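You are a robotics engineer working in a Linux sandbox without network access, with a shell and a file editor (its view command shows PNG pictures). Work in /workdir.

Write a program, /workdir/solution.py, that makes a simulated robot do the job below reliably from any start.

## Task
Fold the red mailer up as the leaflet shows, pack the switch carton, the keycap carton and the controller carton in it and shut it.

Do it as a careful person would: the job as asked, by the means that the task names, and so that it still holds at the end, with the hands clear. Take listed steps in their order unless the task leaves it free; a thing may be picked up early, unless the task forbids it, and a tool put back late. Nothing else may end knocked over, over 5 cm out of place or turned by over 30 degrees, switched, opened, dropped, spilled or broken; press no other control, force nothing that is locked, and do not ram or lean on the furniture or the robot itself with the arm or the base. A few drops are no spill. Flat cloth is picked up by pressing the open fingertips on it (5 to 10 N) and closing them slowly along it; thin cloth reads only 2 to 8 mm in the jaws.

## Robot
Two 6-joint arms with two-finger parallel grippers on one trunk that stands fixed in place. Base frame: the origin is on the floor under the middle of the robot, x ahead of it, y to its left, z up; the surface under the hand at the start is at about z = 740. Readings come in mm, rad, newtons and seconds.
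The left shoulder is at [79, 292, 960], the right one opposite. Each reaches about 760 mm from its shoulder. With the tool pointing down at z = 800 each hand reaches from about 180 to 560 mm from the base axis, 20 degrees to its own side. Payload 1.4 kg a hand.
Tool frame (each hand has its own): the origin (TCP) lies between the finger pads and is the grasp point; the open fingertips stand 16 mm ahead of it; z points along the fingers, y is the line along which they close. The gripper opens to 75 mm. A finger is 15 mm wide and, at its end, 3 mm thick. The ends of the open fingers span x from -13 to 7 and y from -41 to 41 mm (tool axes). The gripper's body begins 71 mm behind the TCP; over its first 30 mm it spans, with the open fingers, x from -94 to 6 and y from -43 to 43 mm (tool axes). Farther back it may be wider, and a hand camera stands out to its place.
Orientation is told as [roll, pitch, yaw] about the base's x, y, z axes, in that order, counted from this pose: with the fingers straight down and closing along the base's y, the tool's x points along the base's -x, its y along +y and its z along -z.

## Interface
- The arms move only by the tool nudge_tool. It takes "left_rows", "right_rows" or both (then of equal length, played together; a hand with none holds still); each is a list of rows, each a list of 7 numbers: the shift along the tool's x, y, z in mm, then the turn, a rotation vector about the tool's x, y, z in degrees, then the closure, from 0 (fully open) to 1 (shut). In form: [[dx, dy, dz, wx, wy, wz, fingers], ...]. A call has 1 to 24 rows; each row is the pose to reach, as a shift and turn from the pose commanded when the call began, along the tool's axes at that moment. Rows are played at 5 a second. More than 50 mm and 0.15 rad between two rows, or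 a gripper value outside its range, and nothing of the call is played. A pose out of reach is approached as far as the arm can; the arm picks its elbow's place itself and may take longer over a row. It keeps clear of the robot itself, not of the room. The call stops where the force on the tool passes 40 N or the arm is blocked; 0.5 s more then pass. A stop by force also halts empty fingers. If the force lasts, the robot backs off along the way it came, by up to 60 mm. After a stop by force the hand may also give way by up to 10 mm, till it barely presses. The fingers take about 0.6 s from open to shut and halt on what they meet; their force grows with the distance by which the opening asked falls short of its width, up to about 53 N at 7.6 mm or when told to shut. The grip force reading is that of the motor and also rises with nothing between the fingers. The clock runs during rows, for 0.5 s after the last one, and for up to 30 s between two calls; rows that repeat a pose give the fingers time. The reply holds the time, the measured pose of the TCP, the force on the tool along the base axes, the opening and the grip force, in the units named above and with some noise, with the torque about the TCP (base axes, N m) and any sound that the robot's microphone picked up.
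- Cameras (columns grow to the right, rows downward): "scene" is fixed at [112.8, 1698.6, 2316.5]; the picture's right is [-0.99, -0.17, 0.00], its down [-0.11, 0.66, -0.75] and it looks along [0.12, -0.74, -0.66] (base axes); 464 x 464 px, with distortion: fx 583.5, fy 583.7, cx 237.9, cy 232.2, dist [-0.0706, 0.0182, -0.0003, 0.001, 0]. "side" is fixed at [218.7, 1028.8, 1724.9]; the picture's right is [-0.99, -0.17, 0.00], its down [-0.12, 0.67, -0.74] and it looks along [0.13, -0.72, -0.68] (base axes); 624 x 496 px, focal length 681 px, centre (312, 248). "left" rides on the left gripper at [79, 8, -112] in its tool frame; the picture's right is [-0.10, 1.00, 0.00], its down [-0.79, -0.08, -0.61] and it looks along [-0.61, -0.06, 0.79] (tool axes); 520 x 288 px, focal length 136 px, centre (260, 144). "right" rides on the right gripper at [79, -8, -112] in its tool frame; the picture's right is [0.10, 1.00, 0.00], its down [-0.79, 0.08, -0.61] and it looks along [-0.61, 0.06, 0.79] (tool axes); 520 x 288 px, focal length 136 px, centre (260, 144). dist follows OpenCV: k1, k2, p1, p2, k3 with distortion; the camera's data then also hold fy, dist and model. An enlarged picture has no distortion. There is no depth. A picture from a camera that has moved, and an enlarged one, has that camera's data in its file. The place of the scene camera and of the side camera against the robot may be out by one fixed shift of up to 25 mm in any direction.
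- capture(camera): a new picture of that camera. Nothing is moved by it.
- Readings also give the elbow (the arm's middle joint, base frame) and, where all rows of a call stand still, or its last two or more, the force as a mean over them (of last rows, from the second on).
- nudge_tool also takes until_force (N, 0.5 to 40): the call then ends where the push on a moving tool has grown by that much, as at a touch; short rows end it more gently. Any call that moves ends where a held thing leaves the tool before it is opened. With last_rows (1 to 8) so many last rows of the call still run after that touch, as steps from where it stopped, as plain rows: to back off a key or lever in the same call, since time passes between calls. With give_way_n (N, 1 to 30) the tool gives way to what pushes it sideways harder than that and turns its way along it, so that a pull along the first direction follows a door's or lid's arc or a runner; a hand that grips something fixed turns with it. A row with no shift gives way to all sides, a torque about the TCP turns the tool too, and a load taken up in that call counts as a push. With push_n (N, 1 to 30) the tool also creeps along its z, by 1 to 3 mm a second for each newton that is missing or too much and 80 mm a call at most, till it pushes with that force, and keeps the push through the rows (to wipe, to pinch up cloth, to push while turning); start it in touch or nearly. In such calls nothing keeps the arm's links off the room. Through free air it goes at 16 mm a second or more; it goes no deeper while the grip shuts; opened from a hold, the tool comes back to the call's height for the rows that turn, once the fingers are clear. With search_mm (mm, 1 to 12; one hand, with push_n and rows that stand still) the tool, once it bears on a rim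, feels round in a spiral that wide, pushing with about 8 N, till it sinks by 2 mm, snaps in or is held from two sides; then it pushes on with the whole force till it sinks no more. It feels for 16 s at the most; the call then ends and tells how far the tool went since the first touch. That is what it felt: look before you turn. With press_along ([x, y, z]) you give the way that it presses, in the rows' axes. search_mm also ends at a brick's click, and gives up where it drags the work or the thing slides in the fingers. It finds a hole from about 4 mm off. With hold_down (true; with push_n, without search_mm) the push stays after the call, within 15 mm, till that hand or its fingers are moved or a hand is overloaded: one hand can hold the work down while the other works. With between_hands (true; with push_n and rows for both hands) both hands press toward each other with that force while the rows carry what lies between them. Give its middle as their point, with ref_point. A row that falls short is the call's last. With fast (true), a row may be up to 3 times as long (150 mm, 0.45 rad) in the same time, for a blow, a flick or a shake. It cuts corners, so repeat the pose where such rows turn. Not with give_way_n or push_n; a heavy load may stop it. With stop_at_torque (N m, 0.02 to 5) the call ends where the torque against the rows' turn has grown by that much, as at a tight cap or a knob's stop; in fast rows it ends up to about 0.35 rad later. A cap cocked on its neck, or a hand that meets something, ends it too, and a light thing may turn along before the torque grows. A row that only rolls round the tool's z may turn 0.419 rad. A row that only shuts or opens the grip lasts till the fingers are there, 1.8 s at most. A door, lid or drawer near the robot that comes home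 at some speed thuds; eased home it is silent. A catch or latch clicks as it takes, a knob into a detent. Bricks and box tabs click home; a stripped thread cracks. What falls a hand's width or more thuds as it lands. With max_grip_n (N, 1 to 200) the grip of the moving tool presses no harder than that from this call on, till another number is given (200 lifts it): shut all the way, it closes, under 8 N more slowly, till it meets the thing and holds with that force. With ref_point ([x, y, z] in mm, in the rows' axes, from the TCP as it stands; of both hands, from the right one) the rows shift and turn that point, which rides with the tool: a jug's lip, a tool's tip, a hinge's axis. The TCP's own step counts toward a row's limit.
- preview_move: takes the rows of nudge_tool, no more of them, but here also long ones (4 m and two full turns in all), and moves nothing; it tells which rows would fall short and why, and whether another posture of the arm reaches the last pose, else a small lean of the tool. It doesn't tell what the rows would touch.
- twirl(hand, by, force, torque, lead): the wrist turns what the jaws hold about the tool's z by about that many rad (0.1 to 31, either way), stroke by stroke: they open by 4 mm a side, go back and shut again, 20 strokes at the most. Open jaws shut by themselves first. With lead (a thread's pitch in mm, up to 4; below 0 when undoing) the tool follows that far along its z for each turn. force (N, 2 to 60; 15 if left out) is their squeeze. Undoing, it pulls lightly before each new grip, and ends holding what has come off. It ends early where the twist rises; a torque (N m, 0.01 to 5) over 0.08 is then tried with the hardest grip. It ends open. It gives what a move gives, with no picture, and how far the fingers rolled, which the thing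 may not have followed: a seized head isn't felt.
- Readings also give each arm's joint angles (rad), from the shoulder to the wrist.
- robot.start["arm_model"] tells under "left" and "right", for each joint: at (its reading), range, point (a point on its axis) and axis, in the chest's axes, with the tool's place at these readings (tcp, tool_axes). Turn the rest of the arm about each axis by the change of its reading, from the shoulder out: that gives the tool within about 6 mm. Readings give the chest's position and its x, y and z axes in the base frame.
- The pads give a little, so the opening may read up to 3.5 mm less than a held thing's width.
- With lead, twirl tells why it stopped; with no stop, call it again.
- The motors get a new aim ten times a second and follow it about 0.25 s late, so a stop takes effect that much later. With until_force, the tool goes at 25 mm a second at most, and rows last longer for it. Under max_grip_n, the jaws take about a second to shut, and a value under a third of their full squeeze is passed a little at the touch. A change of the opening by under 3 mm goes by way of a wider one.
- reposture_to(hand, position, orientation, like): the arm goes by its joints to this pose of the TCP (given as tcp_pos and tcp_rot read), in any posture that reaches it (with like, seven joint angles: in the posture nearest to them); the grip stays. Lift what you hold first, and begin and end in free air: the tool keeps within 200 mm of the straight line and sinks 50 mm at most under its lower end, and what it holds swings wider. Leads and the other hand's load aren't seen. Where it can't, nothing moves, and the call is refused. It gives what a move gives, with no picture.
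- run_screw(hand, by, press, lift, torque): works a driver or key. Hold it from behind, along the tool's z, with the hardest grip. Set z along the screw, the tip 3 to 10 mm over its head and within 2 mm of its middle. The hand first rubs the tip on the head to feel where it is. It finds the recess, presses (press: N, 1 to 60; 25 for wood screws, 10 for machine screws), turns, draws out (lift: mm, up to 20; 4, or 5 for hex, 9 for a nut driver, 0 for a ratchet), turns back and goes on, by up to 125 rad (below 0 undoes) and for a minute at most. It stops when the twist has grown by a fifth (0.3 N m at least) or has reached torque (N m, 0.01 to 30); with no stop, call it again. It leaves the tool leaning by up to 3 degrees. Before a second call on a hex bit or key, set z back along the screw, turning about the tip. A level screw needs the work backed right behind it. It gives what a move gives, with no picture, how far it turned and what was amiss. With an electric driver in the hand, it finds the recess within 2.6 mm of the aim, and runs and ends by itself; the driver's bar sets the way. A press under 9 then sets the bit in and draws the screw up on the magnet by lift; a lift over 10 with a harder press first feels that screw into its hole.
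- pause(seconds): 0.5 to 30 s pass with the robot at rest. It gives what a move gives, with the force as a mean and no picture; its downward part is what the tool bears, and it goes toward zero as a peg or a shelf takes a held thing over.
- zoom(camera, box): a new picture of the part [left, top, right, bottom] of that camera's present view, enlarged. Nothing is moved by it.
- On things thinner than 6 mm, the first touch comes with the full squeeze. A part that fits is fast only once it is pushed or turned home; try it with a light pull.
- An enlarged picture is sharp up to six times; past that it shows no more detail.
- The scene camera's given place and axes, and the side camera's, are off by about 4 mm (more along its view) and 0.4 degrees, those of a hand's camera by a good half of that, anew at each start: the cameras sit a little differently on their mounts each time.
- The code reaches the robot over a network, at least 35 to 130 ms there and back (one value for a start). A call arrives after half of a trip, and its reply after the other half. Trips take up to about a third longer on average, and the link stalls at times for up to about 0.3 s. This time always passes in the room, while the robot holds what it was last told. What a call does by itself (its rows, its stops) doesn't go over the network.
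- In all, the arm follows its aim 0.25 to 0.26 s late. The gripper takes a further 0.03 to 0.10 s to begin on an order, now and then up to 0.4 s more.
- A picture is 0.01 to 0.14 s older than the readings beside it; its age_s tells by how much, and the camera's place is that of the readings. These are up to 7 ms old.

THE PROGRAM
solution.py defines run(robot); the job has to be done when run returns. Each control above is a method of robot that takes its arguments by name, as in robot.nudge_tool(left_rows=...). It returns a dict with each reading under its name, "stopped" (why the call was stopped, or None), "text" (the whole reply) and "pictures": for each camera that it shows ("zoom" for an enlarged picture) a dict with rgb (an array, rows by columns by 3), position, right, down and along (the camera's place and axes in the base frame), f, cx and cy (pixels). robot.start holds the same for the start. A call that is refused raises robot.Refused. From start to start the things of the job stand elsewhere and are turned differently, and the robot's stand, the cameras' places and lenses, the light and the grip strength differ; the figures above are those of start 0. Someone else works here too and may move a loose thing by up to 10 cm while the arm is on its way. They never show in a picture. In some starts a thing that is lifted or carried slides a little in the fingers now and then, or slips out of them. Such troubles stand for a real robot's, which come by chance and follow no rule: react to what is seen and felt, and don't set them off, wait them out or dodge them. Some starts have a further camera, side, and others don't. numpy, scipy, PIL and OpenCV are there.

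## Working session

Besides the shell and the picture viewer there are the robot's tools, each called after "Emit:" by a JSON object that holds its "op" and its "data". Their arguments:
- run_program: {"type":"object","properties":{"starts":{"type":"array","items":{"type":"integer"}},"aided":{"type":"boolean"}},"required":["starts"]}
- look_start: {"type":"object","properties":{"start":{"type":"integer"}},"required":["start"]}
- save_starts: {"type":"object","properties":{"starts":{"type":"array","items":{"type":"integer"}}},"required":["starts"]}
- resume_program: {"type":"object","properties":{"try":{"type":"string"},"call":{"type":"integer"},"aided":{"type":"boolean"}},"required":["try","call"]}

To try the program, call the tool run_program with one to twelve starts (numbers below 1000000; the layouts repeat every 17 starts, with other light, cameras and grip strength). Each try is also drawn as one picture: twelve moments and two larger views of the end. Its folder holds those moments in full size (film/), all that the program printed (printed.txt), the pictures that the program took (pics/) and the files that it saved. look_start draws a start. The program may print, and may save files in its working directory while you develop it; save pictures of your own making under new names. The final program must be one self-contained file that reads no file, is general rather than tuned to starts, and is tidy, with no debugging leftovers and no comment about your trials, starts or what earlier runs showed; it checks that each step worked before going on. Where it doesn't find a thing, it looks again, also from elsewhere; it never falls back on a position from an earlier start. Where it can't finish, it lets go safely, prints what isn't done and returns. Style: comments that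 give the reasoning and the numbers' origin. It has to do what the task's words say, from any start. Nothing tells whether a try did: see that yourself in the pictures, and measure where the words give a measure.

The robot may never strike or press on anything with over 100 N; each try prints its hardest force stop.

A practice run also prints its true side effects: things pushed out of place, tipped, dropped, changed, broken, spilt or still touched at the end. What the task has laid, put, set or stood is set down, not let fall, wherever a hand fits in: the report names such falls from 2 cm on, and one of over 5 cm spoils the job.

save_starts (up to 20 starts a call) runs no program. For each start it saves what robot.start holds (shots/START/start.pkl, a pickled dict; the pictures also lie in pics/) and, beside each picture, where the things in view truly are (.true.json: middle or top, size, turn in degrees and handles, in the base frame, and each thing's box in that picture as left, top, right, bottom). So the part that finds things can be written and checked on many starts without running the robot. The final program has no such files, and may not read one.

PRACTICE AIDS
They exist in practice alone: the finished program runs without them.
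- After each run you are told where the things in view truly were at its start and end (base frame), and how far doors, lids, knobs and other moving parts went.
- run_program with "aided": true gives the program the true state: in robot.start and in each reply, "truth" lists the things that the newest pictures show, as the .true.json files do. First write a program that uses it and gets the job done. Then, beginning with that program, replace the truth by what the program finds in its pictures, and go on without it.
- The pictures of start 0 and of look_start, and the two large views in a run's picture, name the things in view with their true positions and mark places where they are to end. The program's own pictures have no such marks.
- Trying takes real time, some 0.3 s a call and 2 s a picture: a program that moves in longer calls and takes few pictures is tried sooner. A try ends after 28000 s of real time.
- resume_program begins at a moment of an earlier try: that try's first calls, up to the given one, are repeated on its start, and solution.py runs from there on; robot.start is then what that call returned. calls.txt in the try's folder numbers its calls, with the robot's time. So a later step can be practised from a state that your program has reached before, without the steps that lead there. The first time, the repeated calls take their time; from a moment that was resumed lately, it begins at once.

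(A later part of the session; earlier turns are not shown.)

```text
truly, at the end (base frame, mm): red mailer middle [447.0, 8.0, 741.0], turned -87.0 degrees; switch carton middle [446.0, 61.0, 752.0], turned 2.0 degrees; red mailer inside top [451.0, 8.0, 743.0], turned -87.0 degrees; keycap carton middle [451.0, -42.0, 751.0], turned 3.0 degrees; controller carton middle [445.0, 9.0, 751.0], turned -177.0 degrees; red mailer right wall top middle [452.0, -82.0, 800.0], turned to 86.5 degrees (shut 90.0, open 0.0); red mailer left wall top middle [443.0, 98.0, 800.0], turned to 87.1 degrees (shut 90.0, open 0.0); red mailer right front ear middle [420.0, -83.0, 771.0], turned to 89.4 degrees (shut 90.0, open 0.0); red mailer right outer wall middle [452.0, -85.0, 771.0], turned to 89.5 degrees (shut 90.0, open 0.0); red mailer left outer wall middle [443.0, 102.0, 771.0], turned to 89.5 degrees (shut 90.0, open 0.0); red mailer left front ear middle [411.0, 97.0, 771.0], turned to 89.4 degrees (shut 90.0, open 0.0); red mailer right inner wall middle [452.0, -78.0, 772.0], turned to 92.9 degrees (shut 90.0, open 0.0); red mailer right lid wing middle [452.0, -74.0, 776.0], turned to 88.8 degrees (shut 90.0, open 0.0); red mailer left inner wall middle [443.0, 95.0, 772.0], turned to 92.2 degrees (shut 90.0, open 0.0); red mailer left lid wing middle [444.0, 91.0, 776.0], turned to 88.9 degrees (shut 90.0, open 0.0); red mailer left back ear middle [471.0, 100.0, 769.0], turned to 89.4 degrees (shut 90.0, open 0.0)
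truly, parts that move: red mailer front wall turns from 90 (shut) to 0 (open) degrees: 0 at the start, 0 to 140.7 on the way, 83.7 at the end; red mailer right back ear turns from 90 (shut) to 0 (open) degrees: 0 at the start, -6.6 to 142 on the way, 89.4 at the end; red mailer right lid wing turns from 90 (shut) to 0 (open) degrees: 0 at the start, 0 to 91 on the way, 88.8 at the end; red mailer left front ear turns from 90 (shut) to 0 (open) degrees: -0 at the start, -12.2 to 151.7 on the way, 89.4 at the end; red mailer right wall top turns from 90 (shut) to 0 (open) degrees: -0 at the start, -0.2 to 96 on the way, 86.5 at the end; red mailer right inner wall turns from 90 (shut) to 0 (open) degrees: -0 at the start, -0 to 112.4 on the way, 92.9 at the end; red mailer right outer wall turns from 90 (shut) to 0 (open) degrees: -0 at the start, -0 to 90.4 on the way, 89.5 at the end; red mailer left outer wall turns from 90 (shut) to 0 (open) degrees: -0 at the start, -0.1 to 90.4 on the way, 89.5 at the end
The mailer is folded, packed and shut.

start 370: the program ran to its end; ended at 608 s after 321 calls; force stops 0; side effects: none; picture: runs/123_start370/film.png
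truly, at the start (base frame, mm): red mailer middle [303.0, 30.0, 741.0], turned -76.0 degrees; switch carton middle [605.0, 250.0, 749.0], turned 71.0 degrees; red mailer inside top [307.0, 31.0, 743.0], turned -76.0 degrees; keycap carton middle [465.0, -274.0, 748.0], turned 127.0 degrees; controller carton middle [263.0, -231.0, 748.0], turned -102.0 degrees; red mailer right inner wall middle [349.0, -150.0, 741.0], turned to -0.0 degrees (shut 90.0, open 0.0); red mailer left outer wall middle [273.0, 149.0, 741.0], turned to -0.0 degrees (shut 90.0, open 0.0); red mailer left back ear middle [352.0, 159.0, 741.0], turned to 0.0 degrees (shut 90.0, open 0.0); red mailer right wall top middle [341.0, -120.0, 741.0], turned to -0.0 degrees (shut 90.0, open 0.0); red mailer left wall top middle [265.0, 180.0, 741.0], turned to -0.0 degrees (shut 90.0, open 0.0); red mailer back wall middle [381.0, 50.0, 741.0], turned to -0.0 degrees (shut 90.0, open 0.0); red mailer right outer wall middle [333.0, -89.0, 741.0], turned to -0.0 degrees (shut 90.0, open 0.0); red mailer left inner wall middle [257.0, 211.0, 741.0], turned to -0.0 degrees (shut 90.0, open 0.0); red mailer left front ear middle [199.0, 120.0, 741.0], turned to -0.0 degrees (shut 90.0, open 0.0); red mailer left lid wing middle [432.0, 169.0, 741.0], turned to 0.0 degrees (shut 90.0, open 0.0); red mailer right front ear middle [254.0, -98.0, 741.0], turned to -0.0 degrees (shut 90.0, open 0.0)
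truly, at the end (base frame, mm): red mailer middle [444.0, 0.0, 741.0], turned -89.0 degrees; switch carton middle [442.0, 54.0, 752.0], turned 0.0 degrees; red mailer inside top [448.0, 0.0, 743.0], turned -89.0 degrees; keycap carton middle [448.0, -54.0, 751.0], turned -178.0 degrees; controller carton middle [445.0, 0.0, 751.0], turned -179.0 degrees; red mailer right wall top middle [445.0, -90.0, 799.0], turned to 93.5 degrees (shut 90.0, open 0.0); red mailer left wall top middle [443.0, 91.0, 800.0], turned to 86.2 degrees (shut 90.0, open 0.0); red mailer right front ear middle [413.0, -90.0, 771.0], turned to 89.4 degrees (shut 90.0, open 0.0); red mailer right outer wall middle [445.0, -93.0, 771.0], turned to 89.5 degrees (shut 90.0, open 0.0); red mailer left front ear middle [411.0, 90.0, 771.0], turned to 89.4 degrees (shut 90.0, open 0.0); red mailer left outer wall middle [443.0, 94.0, 771.0], turned to 89.5 degrees (shut 90.0, open 0.0); red mailer right lid wing middle [446.0, -82.0, 776.0], turned to 88.1 degrees (shut 90.0, open 0.0); red mailer right inner wall middle [445.0, -86.0, 771.0], turned to 86.5 degrees (shut 90.0, open 0.0); red mailer left inner wall middle [443.0, 87.0, 772.0], turned to 93.1 degrees (shut 90.0, open 0.0); red mailer left lid wing middle [444.0, 83.0, 776.0], turned to 88.9 degrees (shut 90.0, open 0.0); red mailer right back ear middle [473.0, -89.0, 769.0], turned to 89.5 degrees (shut 90.0, open 0.0)
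truly, parts that move: red mailer right inner wall turns from 90 (shut) to 0 (open) degrees: -0 at the start, -0 to 109 on the way, 86.5 at the end; red mailer left outer wall turns from 90 (shut) to 0 (open) degrees: -0 at the start, -0.1 to 90.4 on the way, 89.5 at the end; red mailer left back ear turns from 90 (shut) to 0 (open) degrees: 0 at the start, -6.8 to 140.7 on the way, 89.4 at the end; red mailer right wall top turns from 90 (shut) to 0 (open) degrees: -0 at the start, -0.2 to 93.5 on the way, 93.5 at the end; red mailer left wall top turns from 90 (shut) to 0 (open) degrees: -0 at the start, -0.2 to 93.7 on the way, 86.2 at the end; red mailer back wall turns from 90 (shut) to 0 (open) degrees: -0 at the start, -0 to 91.3 on the way, 91.3 at the end; red mailer right outer wall turns from 90 (shut) to 0 (open) degrees: -0 at the start, -0 to 90.4 on the way, 89.5 at the end; red mailer left inner wall turns from 90 (shut) to 0 (open) degrees: -0 at the start, -0.1 to 110.9 on the way, 93.1 at the end
The mailer is folded, packed and shut.

start 371: the program ran to its end; ended at 610 s after 316 calls; force stops 0; side effects: none; picture: runs/123_start371/film.png
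truly, at the start (base frame, mm): red mailer middle [320.0, -44.0, 741.0], turned -111.0 degrees; switch carton middle [536.0, 284.0, 749.0], turned 168.0 degrees; red mailer inside top [324.0, -45.0, 743.0], turned -111.0 degrees; keycap carton middle [541.0, -280.0, 748.0], turned -1.0 degrees; controller carton middle [357.0, -327.0, 748.0], turned -106.0 degrees; red mailer left front ear middle [288.0, 90.0, 741.0], turned to -0.0 degrees (shut 90.0, open 0.0); red mailer front wall middle [246.0, -15.0, 741.0], turned to 0.0 degrees (shut 90.0, open 0.0); red mailer left outer wall middle [365.0, 70.0, 741.0], turned to -0.0 degrees (shut 90.0, open 0.0); red mailer left wall top middle [377.0, 100.0, 741.0], turned to -0.0 degrees (shut 90.0, open 0.0); red mailer left inner wall middle [388.0, 130.0, 741.0], turned to -0.0 degrees (shut 90.0, open 0.0); red mailer left back ear middle [435.0, 32.0, 741.0], turned to 0.0 degrees (shut 90.0, open 0.0); red mailer back wall middle [396.0, -73.0, 741.0], turned to -0.0 degrees (shut 90.0, open 0.0); red mailer right front ear middle [206.0, -120.0, 741.0], turned to -0.0 degrees (shut 90.0, open 0.0); red mailer right back ear middle [353.0, -177.0, 741.0], turned to 0.0 degrees (shut 90.0, open 0.0); red mailer right inner wall middle [253.0, -217.0, 741.0], turned to -0.0 degrees (shut 90.0, open 0.0); red mailer right wall top middle [264.0, -188.0, 741.0], turned to -0.0 degrees (shut 90.0, open 0.0)
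truly, at the end (base frame, mm): red mailer middle [443.0, 5.0, 741.0], turned -91.0 degrees; switch carton middle [444.0, 60.0, 752.0], turned 178.0 degrees; red mailer inside top [447.0, 5.0, 743.0], turned -91.0 degrees; keycap carton middle [444.0, -46.0, 751.0], turned 1.0 degrees; controller carton middle [438.0, 7.0, 751.0], turned 180.0 degrees; red mailer right wall top middle [442.0, -85.0, 799.0], turned to 91.6 degrees (shut 90.0, open 0.0); red mailer left wall top middle [445.0, 96.0, 800.0], turned to 87.2 degrees (shut 90.0, open 0.0); red mailer right outer wall middle [442.0, -88.0, 771.0], turned to 89.6 degrees (shut 90.0, open 0.0); red mailer right front ear middle [410.0, -84.0, 771.0], turned to 89.4 degrees (shut 90.0, open 0.0); red mailer left front ear middle [413.0, 96.0, 771.0], turned to 89.4 degrees (shut 90.0, open 0.0); red mailer left outer wall middle [445.0, 99.0, 771.0], turned to 89.5 degrees (shut 90.0, open 0.0); red mailer right inner wall middle [442.0, -82.0, 771.0], turned to 88.9 degrees (shut 90.0, open 0.0); red mailer right lid wing middle [443.0, -78.0, 776.0], turned to 87.7 degrees (shut 90.0, open 0.0); red mailer left inner wall middle [445.0, 92.0, 772.0], turned to 92.1 degrees (shut 90.0, open 0.0); red mailer left lid wing middle [446.0, 88.0, 776.0], turned to 88.9 degrees (shut 90.0, open 0.0); red mailer right back ear middle [470.0, -85.0, 769.0], turned to 89.5 degrees (shut 90.0, open 0.0)
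truly, parts that move: red mailer left front ear turns from 90 (shut) to 0 (open) degrees: -0 at the start, -11.2 to 150.5 on the way, 89.4 at the end; red mailer front wall turns from 90 (shut) to 0 (open) degrees: 0 at the start, 0 to 140.2 on the way, 84.1 at the end; red mailer left outer wall turns from 90 (shut) to 0 (open) degrees: -0 at the start, -0.1 to 90.4 on the way, 89.5 at the end; red mailer left wall top turns from 90 (shut) to 0 (open) degrees: -0 at the start, -0.2 to 96 on the way, 87.2 at the end; red mailer left inner wall turns from 90 (shut) to 0 (open) degrees: -0 at the start, -0.1 to 110.8 on the way, 92.1 at the end; red mailer left back ear turns from 90 (shut) to 0 (open) degrees: 0 at the start, -6.7 to 139.7 on the way, 89.4 at the end; red mailer back wall turns from 90 (shut) to 0 (open) degrees: -0 at the start, -0 to 91.3 on the way, 91.2 at the end; red mailer right front ear turns from 90 (shut) to 0 (open) degrees: -0 at the start, -11.2 to 148.9 on the way, 89.4 at the end
The mailer is folded, packed and shut.

start 372: the program ran to its end; ended at 622 s after 324 calls; force stops 0; side effects: none; picture: runs/123_start372/film.png
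truly, at the start (base frame, mm): red mailer middle [411.0, 97.0, 741.0], turned -89.0 degrees; switch carton middle [637.0, 331.0, 749.0], turned -59.0 degrees; red mailer inside top [415.0, 97.0, 743.0], turned -89.0 degrees; keycap carton middle [496.0, -133.0, 748.0], turned 67.0 degrees; controller carton middle [586.0, -184.0, 748.0], turned 20.0 degrees; red mailer left front ear middle [329.0, 207.0, 741.0], turned to -0.0 degrees (shut 90.0, open 0.0); red mailer left outer wall middle [408.0, 219.0, 741.0], turned to -0.0 degrees (shut 90.0, open 0.0); red mailer right front ear middle [334.0, -18.0, 741.0], turned to -0.0 degrees (shut 90.0, open 0.0); red mailer front wall middle [331.0, 95.0, 741.0], turned to 0.0 degrees (shut 90.0, open 0.0); red mailer right inner wall middle [415.0, -90.0, 741.0], turned to -0.0 degrees (shut 90.0, open 0.0); red mailer right wall top middle [415.0, -58.0, 741.0], turned to -0.0 degrees (shut 90.0, open 0.0); red mailer left wall top middle [407.0, 252.0, 741.0], turned to -0.0 degrees (shut 90.0, open 0.0); red mailer right outer wall middle [414.0, -26.0, 741.0], turned to -0.0 degrees (shut 90.0, open 0.0); red mailer left inner wall middle [406.0, 283.0, 741.0], turned to -0.0 degrees (shut 90.0, open 0.0); red mailer left back ear middle [487.0, 211.0, 741.0], turned to 0.0 degrees (shut 90.0, open 0.0); red mailer back wall middle [491.0, 99.0, 741.0], turned to -0.0 degrees (shut 90.0, open 0.0)
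truly, at the end (base frame, mm): red mailer middle [442.0, 10.0, 741.0], turned -88.0 degrees; switch carton middle [440.0, 62.0, 752.0], turned 1.0 degrees; red mailer inside top [446.0, 10.0, 743.0], turned -88.0 degrees; keycap carton middle [439.0, -40.0, 751.0], turned 4.0 degrees; controller carton middle [441.0, 10.0, 751.0], turned 2.0 degrees; red mailer right wall top middle [445.0, -81.0, 799.0], turned to 92.2 degrees (shut 90.0, open 0.0); red mailer left wall top middle [440.0, 100.0, 800.0], turned to 88.1 degrees (shut 90.0, open 0.0); red mailer right front ear middle [413.0, -81.0, 771.0], turned to 89.4 degrees (shut 90.0, open 0.0); red mailer right outer wall middle [445.0, -84.0, 771.0], turned to 89.5 degrees (shut 90.0, open 0.0); red mailer left outer wall middle [440.0, 103.0, 771.0], turned to 89.5 degrees (shut 90.0, open 0.0); red mailer left front ear middle [408.0, 99.0, 771.0], turned to 89.4 degrees (shut 90.0, open 0.0); red mailer right lid wing middle [446.0, -73.0, 776.0], turned to 88.6 degrees (shut 90.0, open 0.0); red mailer right inner wall middle [445.0, -77.0, 771.0], turned to 87.4 degrees (shut 90.0, open 0.0); red mailer left inner wall middle [440.0, 96.0, 772.0], turned to 91.2 degrees (shut 90.0, open 0.0); red mailer left lid wing middle [441.0, 92.0, 776.0], turned to 88.9 degrees (shut 90.0, open 0.0); red mailer left back ear middle [468.0, 100.0, 769.0], turned to 89.4 degrees (shut 90.0, open 0.0)
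truly, parts that move: red mailer left front ear turns from 90 (shut) to 0 (open) degrees: -0 at the start, -9.6 to 144.8 on the way, 89.4 at the end; red mailer left outer wall turns from 90 (shut) to 0 (open) degrees: -0 at the start, -0.1 to 90.4 on the way, 89.5 at the end; red mailer right front ear turns from 90 (shut) to 0 (open) degrees: -0 at the start, -9.6 to 151.5 on the way, 89.4 at the end; red mailer front wall turns from 90 (shut) to 0 (open) degrees: 0 at the start, 0 to 139.4 on the way, 84.2 at the end; red mailer right inner wall turns from 90 (shut) to 0 (open) degrees: -0 at the start, -0 to 111.7 on the way, 87.4 at the end; red mailer right wall top turns from 90 (shut) to 0 (open) degrees: -0 at the start, -0.2 to 92.2 on the way, 92.2 at the end; red mailer left wall top turns from 90 (shut) to 0 (open) degrees: -0 at the start, -0.2 to 92.9 on the way, 88.1 at the end; red mailer right outer wall turns from 90 (shut) to 0 (open) degrees: -0 at the start, -0 to 90.4 on the way, 89.5 at the end
The mailer is folded, packed and shut.

start 373: the program ran to its end; ended at 598 s after 316 calls; force stops 0; side effects: none; picture: runs/123_start373/film.png
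truly, at the start (base frame, mm): red mailer middle [352.0, 54.0, 741.0], turned -105.0 degrees; switch carton middle [611.0, 299.0, 749.0], turned -78.0 degrees; red mailer inside top [356.0, 53.0, 743.0], turned -105.0 degrees; keycap carton middle [521.0, -307.0, 748.0], turned 53.0 degrees; controller carton middle [425.0, -283.0, 748.0], turned 36.0 degrees; red mailer right inner wall middle [303.0, -126.0, 741.0], turned to -0.0 degrees (shut 90.0, open 0.0); red mailer right wall top middle [311.0, -96.0, 741.0], turned to -0.0 degrees (shut 90.0, open 0.0); red mailer right back ear middle [399.0, -75.0, 741.0], turned to 0.0 degrees (shut 90.0, open 0.0); red mailer right outer wall middle [320.0, -65.0, 741.0], turned to -0.0 degrees (shut 90.0, open 0.0); red mailer front wall middle [274.0, 75.0, 741.0], turned to 0.0 degrees (shut 90.0, open 0.0); red mailer left front ear middle [305.0, 183.0, 741.0], turned to -0.0 degrees (shut 90.0, open 0.0); red mailer right lid wing middle [479.0, -88.0, 741.0], turned to 0.0 degrees (shut 90.0, open 0.0); red mailer right front ear middle [246.0, -34.0, 741.0], turned to -0.0 degrees (shut 90.0, open 0.0); red mailer left outer wall middle [384.0, 172.0, 741.0], turned to -0.0 degrees (shut 90.0, open 0.0); red mailer left wall top middle [392.0, 203.0, 741.0], turned to -0.0 degrees (shut 90.0, open 0.0); red mailer back wall middle [430.0, 33.0, 741.0], turned to -0.0 degrees (shut 90.0, open 0.0)
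truly, at the end (base frame, mm): red mailer middle [456.0, -1.0, 741.0], turned -90.0 degrees; switch carton middle [459.0, 54.0, 752.0], turned 0.0 degrees; red mailer inside top [460.0, -1.0, 743.0], turned -90.0 degrees; keycap carton middle [458.0, -55.0, 751.0], turned 1.0 degrees; controller carton middle [455.0, -1.0, 751.0], turned 0.0 degrees; red mailer right wall top middle [456.0, -92.0, 799.0], turned to 92.1 degrees (shut 90.0, open 0.0); red mailer left wall top middle [457.0, 89.0, 800.0], turned to 87.4 degrees (shut 90.0, open 0.0); red mailer right front ear middle [424.0, -91.0, 771.0], turned to 89.4 degrees (shut 90.0, open 0.0); red mailer right outer wall middle [456.0, -95.0, 771.0], turned to 89.6 degrees (shut 90.0, open 0.0); red mailer left front ear middle [425.0, 89.0, 771.0], turned to 89.4 degrees (shut 90.0, open 0.0); red mailer left outer wall middle [457.0, 92.0, 771.0], turned to 89.5 degrees (shut 90.0, open 0.0); red mailer right inner wall middle [456.0, -88.0, 771.0], turned to 88.4 degrees (shut 90.0, open 0.0); red mailer right lid wing middle [457.0, -84.0, 776.0], turned to 87.7 degrees (shut 90.0, open 0.0); red mailer left inner wall middle [457.0, 85.0, 772.0], turned to 91.9 degrees (shut 90.0, open 0.0); red mailer left lid wing middle [458.0, 81.0, 776.0], turned to 88.9 degrees (shut 90.0, open 0.0); red mailer right back ear middle [484.0, -92.0, 769.0], turned to 89.5 degrees (shut 90.0, open 0.0)
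truly, parts that move: red mailer right inner wall turns from 90 (shut) to 0 (open) degrees: -0 at the start, -0 to 110.7 on the way, 88.4 at the end; red mailer right wall top turns from 90 (shut) to 0 (open) degrees: -0 at the start, -0.2 to 95.5 on the way, 92.1 at the end; red mailer right back ear turns from 90 (shut) to 0 (open) degrees: 0 at the start, -6.3 to 142.9 on the way, 89.5 at the end; red mailer right outer wall turns from 90 (shut) to 0 (open) degrees: -0 at the start, -0 to 90.4 on the way, 89.6 at the end; red mailer front wall turns from 90 (shut) to 0 (open) degrees: 0 at the start, 0 to 141.3 on the way, 84.2 at the end; red mailer left front ear turns from 90 (shut) to 0 (open) degrees: -0 at the start, -13.4 to 153.6 on the way, 89.4 at the end; red mailer right lid wing turns from 90 (shut) to 0 (open) degrees: 0 at the start, -0.3 to 91 on the way, 87.7 at the end; red mailer right front ear turns from 90 (shut) to 0 (open) degrees: -0 at the start, -13.4 to 150.6 on the way, 89.4 at the end
The mailer is folded, packed and shut.

start 374: the program ran to its end; ended at 677 s after 339 calls; force stops 0; side effects: none; picture: runs/123_start374/film.png
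truly, at the start (base frame, mm): red mailer middle [309.0, 72.0, 741.0], turned -105.0 degrees; switch carton middle [330.0, 392.0, 749.0], turned 172.0 degrees; red mailer inside top [313.0, 71.0, 743.0], turned -105.0 degrees; keycap carton middle [537.0, -183.0, 748.0], turned -163.0 degrees; controller carton middle [434.0, -224.0, 748.0], turned -14.0 degrees; red mailer right inner wall middle [262.0, -108.0, 741.0], turned to -0.0 degrees (shut 90.0, open 0.0); red mailer right wall top middle [270.0, -78.0, 741.0], turned to -0.0 degrees (shut 90.0, open 0.0); red mailer right back ear middle [357.0, -57.0, 741.0], turned to 0.0 degrees (shut 90.0, open 0.0); red mailer right outer wall middle [278.0, -47.0, 741.0], turned to -0.0 degrees (shut 90.0, open 0.0); red mailer left outer wall middle [340.0, 190.0, 741.0], turned to -0.0 degrees (shut 90.0, open 0.0); red mailer left front ear middle [261.0, 201.0, 741.0], turned to -0.0 degrees (shut 90.0, open 0.0); red mailer right lid wing middle [437.0, -69.0, 741.0], turned to 0.0 degrees (shut 90.0, open 0.0); red mailer left wall top middle [348.0, 222.0, 741.0], turned to -0.0 degrees (shut 90.0, open 0.0); red mailer front wall middle [232.0, 92.0, 741.0], turned to 0.0 degrees (shut 90.0, open 0.0); red mailer right front ear middle [204.0, -17.0, 741.0], turned to -0.0 degrees (shut 90.0, open 0.0); red mailer left back ear middle [414.0, 160.0, 741.0], turned to 0.0 degrees (shut 90.0, open 0.0)
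truly, at the end (base frame, mm): red mailer middle [447.0, 1.0, 741.0], turned -92.0 degrees; switch carton middle [449.0, 56.0, 752.0], turned 178.0 degrees; red mailer inside top [451.0, 1.0, 743.0], turned -92.0 degrees; keycap carton middle [446.0, -48.0, 751.0], turned 179.0 degrees; controller carton middle [451.0, 4.0, 751.0], turned -2.0 degrees; red mailer left wall top middle [449.0, 91.0, 800.0], turned to 87.3 degrees (shut 90.0, open 0.0); red mailer right wall top middle [444.0, -89.0, 799.0], turned to 93.8 degrees (shut 90.0, open 0.0); red mailer left front ear middle [418.0, 92.0, 771.0], turned to 89.4 degrees (shut 90.0, open 0.0); red mailer left outer wall middle [449.0, 94.0, 771.0], turned to 89.5 degrees (shut 90.0, open 0.0); red mailer right outer wall middle [444.0, -93.0, 771.0], turned to 89.6 degrees (shut 90.0, open 0.0); red mailer right front ear middle [412.0, -88.0, 771.0], turned to 89.4 degrees (shut 90.0, open 0.0); red mailer left inner wall middle [449.0, 87.0, 772.0], turned to 92.0 degrees (shut 90.0, open 0.0); red mailer right lid wing middle [445.0, -82.0, 776.0], turned to 87.9 degrees (shut 90.0, open 0.0); red mailer right inner wall middle [444.0, -86.0, 771.0], turned to 86.5 degrees (shut 90.0, open 0.0); red mailer left lid wing middle [450.0, 83.0, 776.0], turned to 88.9 degrees (shut 90.0, open 0.0); red mailer right back ear middle [472.0, -90.0, 769.0], turned to 89.5 degrees (shut 90.0, open 0.0)
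truly, parts that move: red mailer right inner wall turns from 90 (shut) to 0 (open) degrees: -0 at the start, -0 to 111.7 on the way, 86.5 at the end; red mailer right wall top turns from 90 (shut) to 0 (open) degrees: -0 at the start, -0.2 to 93.8 on the way, 93.8 at the end; red mailer right back ear turns from 90 (shut) to 0 (open) degrees: 0 at the start, -6.6 to 140.4 on the way, 89.5 at the end; red mailer right outer wall turns from 90 (shut) to 0 (open) degrees: -0 at the start, -0 to 90.4 on the way, 89.6 at the end; red mailer left outer wall turns from 90 (shut) to 0 (open) degrees: -0 at the start, -0.1 to 90.4 on the way, 89.5 at the end; red mailer left front ear turns from 90 (shut) to 0 (open) degrees: -0 at the start, -11.2 to 149 on the way, 89.4 at the end; red mailer right lid wing turns from 90 (shut) to 0 (open) degrees: 0 at the start, -0.3 to 89.9 on the way, 87.9 at the end; red mailer left wall top turns from 90 (shut) to 0 (open) degrees: -0 at the start, -0.2 to 94.4 on the way, 87.3 at the end
The mailer is folded, packed and shut.

start 375: the program ran to its end; ended at 634 s after 328 calls; force stops 0; side effects: none; picture: runs/123_start375/film.png
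truly, at the start (base frame, mm): red mailer middle [280.0, -50.0, 741.0], turned -65.0 degrees; switch carton middle [542.0, 194.0, 749.0], turned 102.0 degrees; red mailer inside top [284.0, -48.0, 743.0], turned -65.0 degrees; keycap carton middle [513.0, -329.0, 748.0], turned -41.0 degrees; controller carton middle [401.0, -313.0, 748.0], turned -67.0 degrees; red mailer right wall top middle [347.0, -190.0, 741.0], turned to -0.0 degrees (shut 90.0, open 0.0); red mailer right inner wall middle [361.0, -218.0, 741.0], turned to -0.0 degrees (shut 90.0, open 0.0); red mailer left outer wall middle [228.0, 61.0, 741.0], turned to -0.0 degrees (shut 90.0, open 0.0); red mailer right outer wall middle [333.0, -161.0, 741.0], turned to -0.0 degrees (shut 90.0, open 0.0); red mailer left back ear middle [303.0, 85.0, 741.0], turned to 0.0 degrees (shut 90.0, open 0.0); red mailer right front ear middle [257.0, -186.0, 741.0], turned to -0.0 degrees (shut 90.0, open 0.0); red mailer left wall top middle [214.0, 90.0, 741.0], turned to -0.0 degrees (shut 90.0, open 0.0); red mailer back wall middle [353.0, -15.0, 741.0], turned to -0.0 degrees (shut 90.0, open 0.0); red mailer left front ear middle [161.0, 17.0, 741.0], turned to -0.0 degrees (shut 90.0, open 0.0); red mailer left inner wall middle [200.0, 118.0, 741.0], turned to -0.0 degrees (shut 90.0, open 0.0); red mailer right back ear middle [400.0, -117.0, 741.0], turned to 0.0 degrees (shut 90.0, open 0.0)
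truly, at the end (base frame, mm): red mailer middle [416.0, -6.0, 741.0], turned -88.0 degrees; switch carton middle [412.0, 46.0, 752.0], turned -178.0 degrees; red mailer inside top [420.0, -6.0, 743.0], turned -88.0 degrees; keycap carton middle [417.0, -60.0, 751.0], turned 3.0 degrees; controller carton middle [410.0, -6.0, 751.0], turned 2.0 degrees; red mailer left wall top middle [413.0, 84.0, 799.0], turned to 91.2 degrees (shut 90.0, open 0.0); red mailer right wall top middle [418.0, -97.0, 799.0], turned to 91.7 degrees (shut 90.0, open 0.0); red mailer left outer wall middle [413.0, 87.0, 771.0], turned to 89.5 degrees (shut 90.0, open 0.0); red mailer right outer wall middle [418.0, -100.0, 771.0], turned to 89.5 degrees (shut 90.0, open 0.0); red mailer right front ear middle [386.0, -97.0, 771.0], turned to 89.4 degrees (shut 90.0, open 0.0); red mailer left front ear middle [381.0, 83.0, 771.0], turned to 89.4 degrees (shut 90.0, open 0.0); red mailer left lid wing middle [414.0, 76.0, 776.0], turned to 88.9 degrees (shut 90.0, open 0.0); red mailer left inner wall middle [413.0, 80.0, 771.0], turned to 88.1 degrees (shut 90.0, open 0.0); red mailer right inner wall middle [418.0, -93.0, 771.0], turned to 87.8 degrees (shut 90.0, open 0.0); red mailer right lid wing middle [419.0, -89.0, 776.0], turned to 88.7 degrees (shut 90.0, open 0.0); red mailer left back ear middle [442.0, 84.0, 769.0], turned to 89.4 degrees (shut 90.0, open 0.0)
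truly, parts that move: red mailer right wall top turns from 90 (shut) to 0 (open) degrees: -0 at the start, -0.2 to 91.7 on the way, 91.7 at the end; red mailer right inner wall turns from 90 (shut) to 0 (open) degrees: -0 at the start, -0 to 110.8 on the way, 87.8 at the end; red mailer left outer wall turns from 90 (shut) to 0 (open) degrees: -0 at the start, -0.1 to 90.4 on the way, 89.5 at the end; red mailer right outer wall turns from 90 (shut) to 0 (open) degrees: -0 at the start, -0 to 90.4 on the way, 89.5 at the end; red mailer left back ear turns from 90 (shut) to 0 (open) degrees: 0 at the start, -6.7 to 139.6 on the way, 89.4 at the end; red mailer right front ear turns from 90 (shut) to 0 (open) degrees: -0 at the start, -8.9 to 151.4 on the way, 89.4 at the end; red mailer left wall top turns from 90 (shut) to 0 (open) degrees: -0 at the start, -0.2 to 92.7 on the way, 91.2 at the end; red mailer back wall turns from 90 (shut) to 0 (open) degrees: -0 at the start, -0 to 91.3 on the way, 91.3 at the end
The mailer is folded, packed and shut.
```

View /workdir/runs/123_start365/film.png

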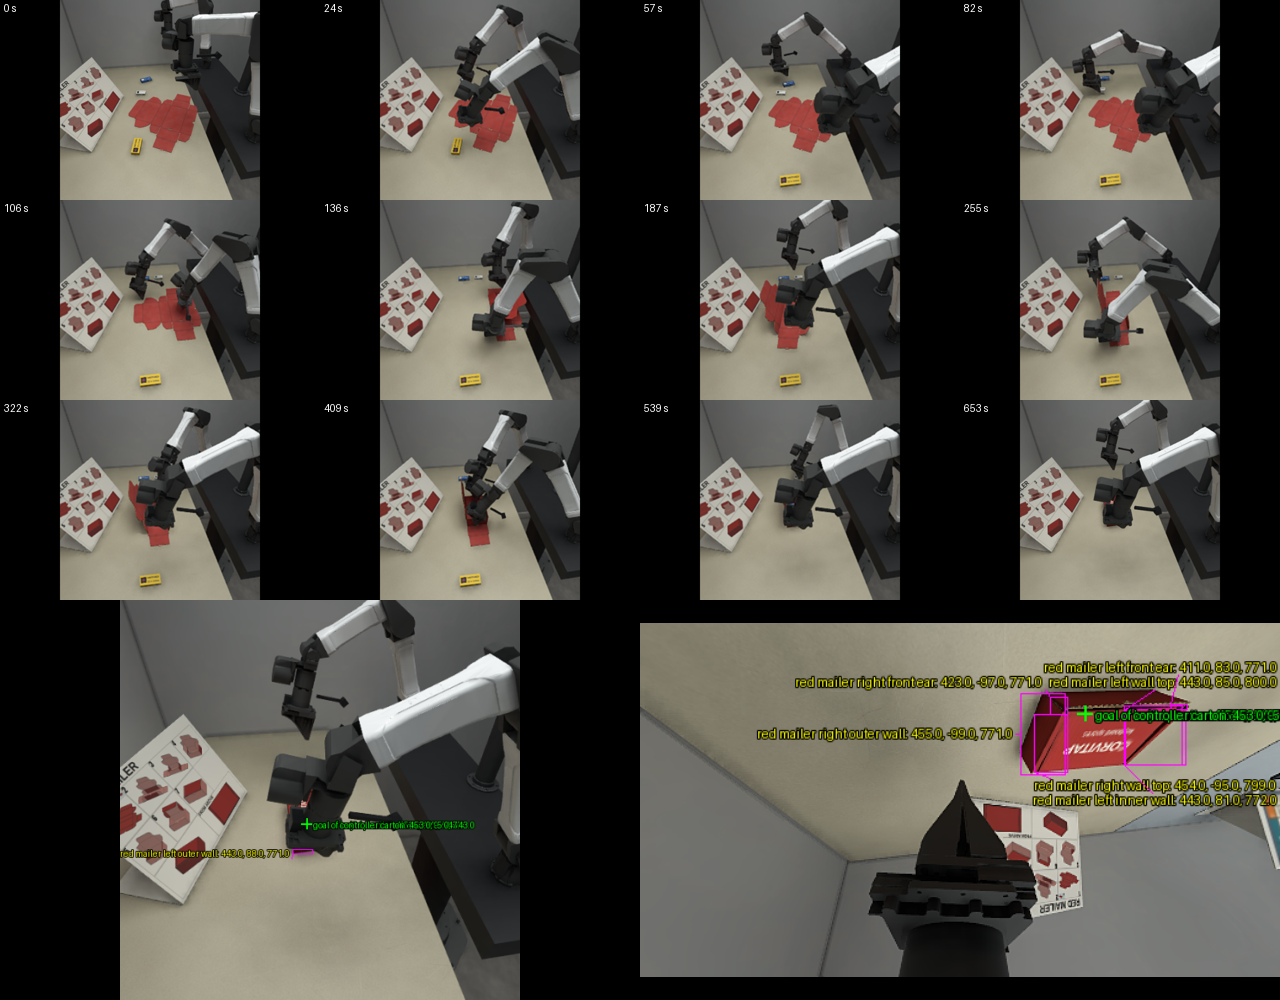

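```bash
cd /workdir; cmp solution.py dev/final_121.py && echo unchanged; awk 'length>120' solution.py | wc -l; grep -n -E "^(import|from) " solution.py; grep -n -i -E "truth|trial|debug|pickle|imwrite|open\(|earlier run|start [0-9]" solution.py; grep -n "print(" solution.py; python3 -m pyflakes solution.py 2>&1 | head; sed -n 1,30p solution.py; grep -h -v "^The mailer is folded" runs/12[23]_start*/printed.txt
```

```text
unchanged
0
11:from collections import namedtuple
12:from contextlib import suppress
13:from copy import copy
14:from functools import partial
15:from itertools import product
17:import cv2
18:import numpy as np
19:from scipy.optimize import least_squares
20:from scipy.spatial.transform import Rotation
1041:    corners = apply(inv(rig.box), footprint(name, rig.cartons[name]))[:, :2]
1108:        print(f'While putting the {name} carton back: {trouble}')
1114:def footprint(name, carton):
1128:                       + [footprint(other, carton) for other, carton in rig.cartons.items() if other != name])
1131:        gaps = np.linalg.norm(footprint(name, spot)[:, None, :2] - others[:, :2], axis=2)
1731:            print(f'While trying to {step.title}: {trouble}')
1783:            print(f'While looking round: {trouble}')
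1795:        print('The mailer is folded, packed and shut.')
1797:        print(f'Stopped: {trouble}. Not done:', '; '.join(step.title for step in steps) if steps else 'the whole job')
python3.13: No module named pyflakes
"""Fold the red mailer, pack the three cartons in it and shut it.

The mailer is a roll-end tray with a hinged lid. The program keeps a model of it (its place on the
table and the angle of every crease), fits that model to the pictures of the two hand cameras before
and after each step, and repeats a step whose result it does not see. The arms are soft, so every
waypoint names the force that the finger is to exert there and the command is laid beyond the
waypoint by as much as the joints give under that force.

Units are mm, N and N mm; angles are degrees, except joint angles and rotation vectors (rad).
"""
from collections import namedtuple
from contextlib import suppress
from copy import copy
from functools import partial
from itertools import product

import cv2
import numpy as np
from scipy.optimize import least_squares
from scipy.spatial.transform import Rotation

HANDS = ('left', 'right')
OTHER = {'left': 'right', 'right': 'left'}
SIDE = {'left': -1, 'right': 1}
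TABLE = 740.0
ZERO = np.zeros(3)


class Trouble(Exception):
    """A move or a step did not go as planned."""
While trying to pack the controller carton: stopped in row 6 (right hand): the held thing left the tool; the commanded pose is now the measured one
While putting the controller carton back: the controller carton slipped out
While trying to pack the controller carton: the fingers cannot get at the controller carton
While trying to pack the keycap carton: stopped in row 2 (right hand): the force on the tool passed its limit at 40 N (the readings are from after the stop); the commanded pose is now the measured one
While trying to lead the tuck in: the lid keeps leaving the fingers
While trying to fold the left ears in: stopped in row 1 (right hand): the arm was blocked (hand on something outside); the commanded pose is now the measured one
```

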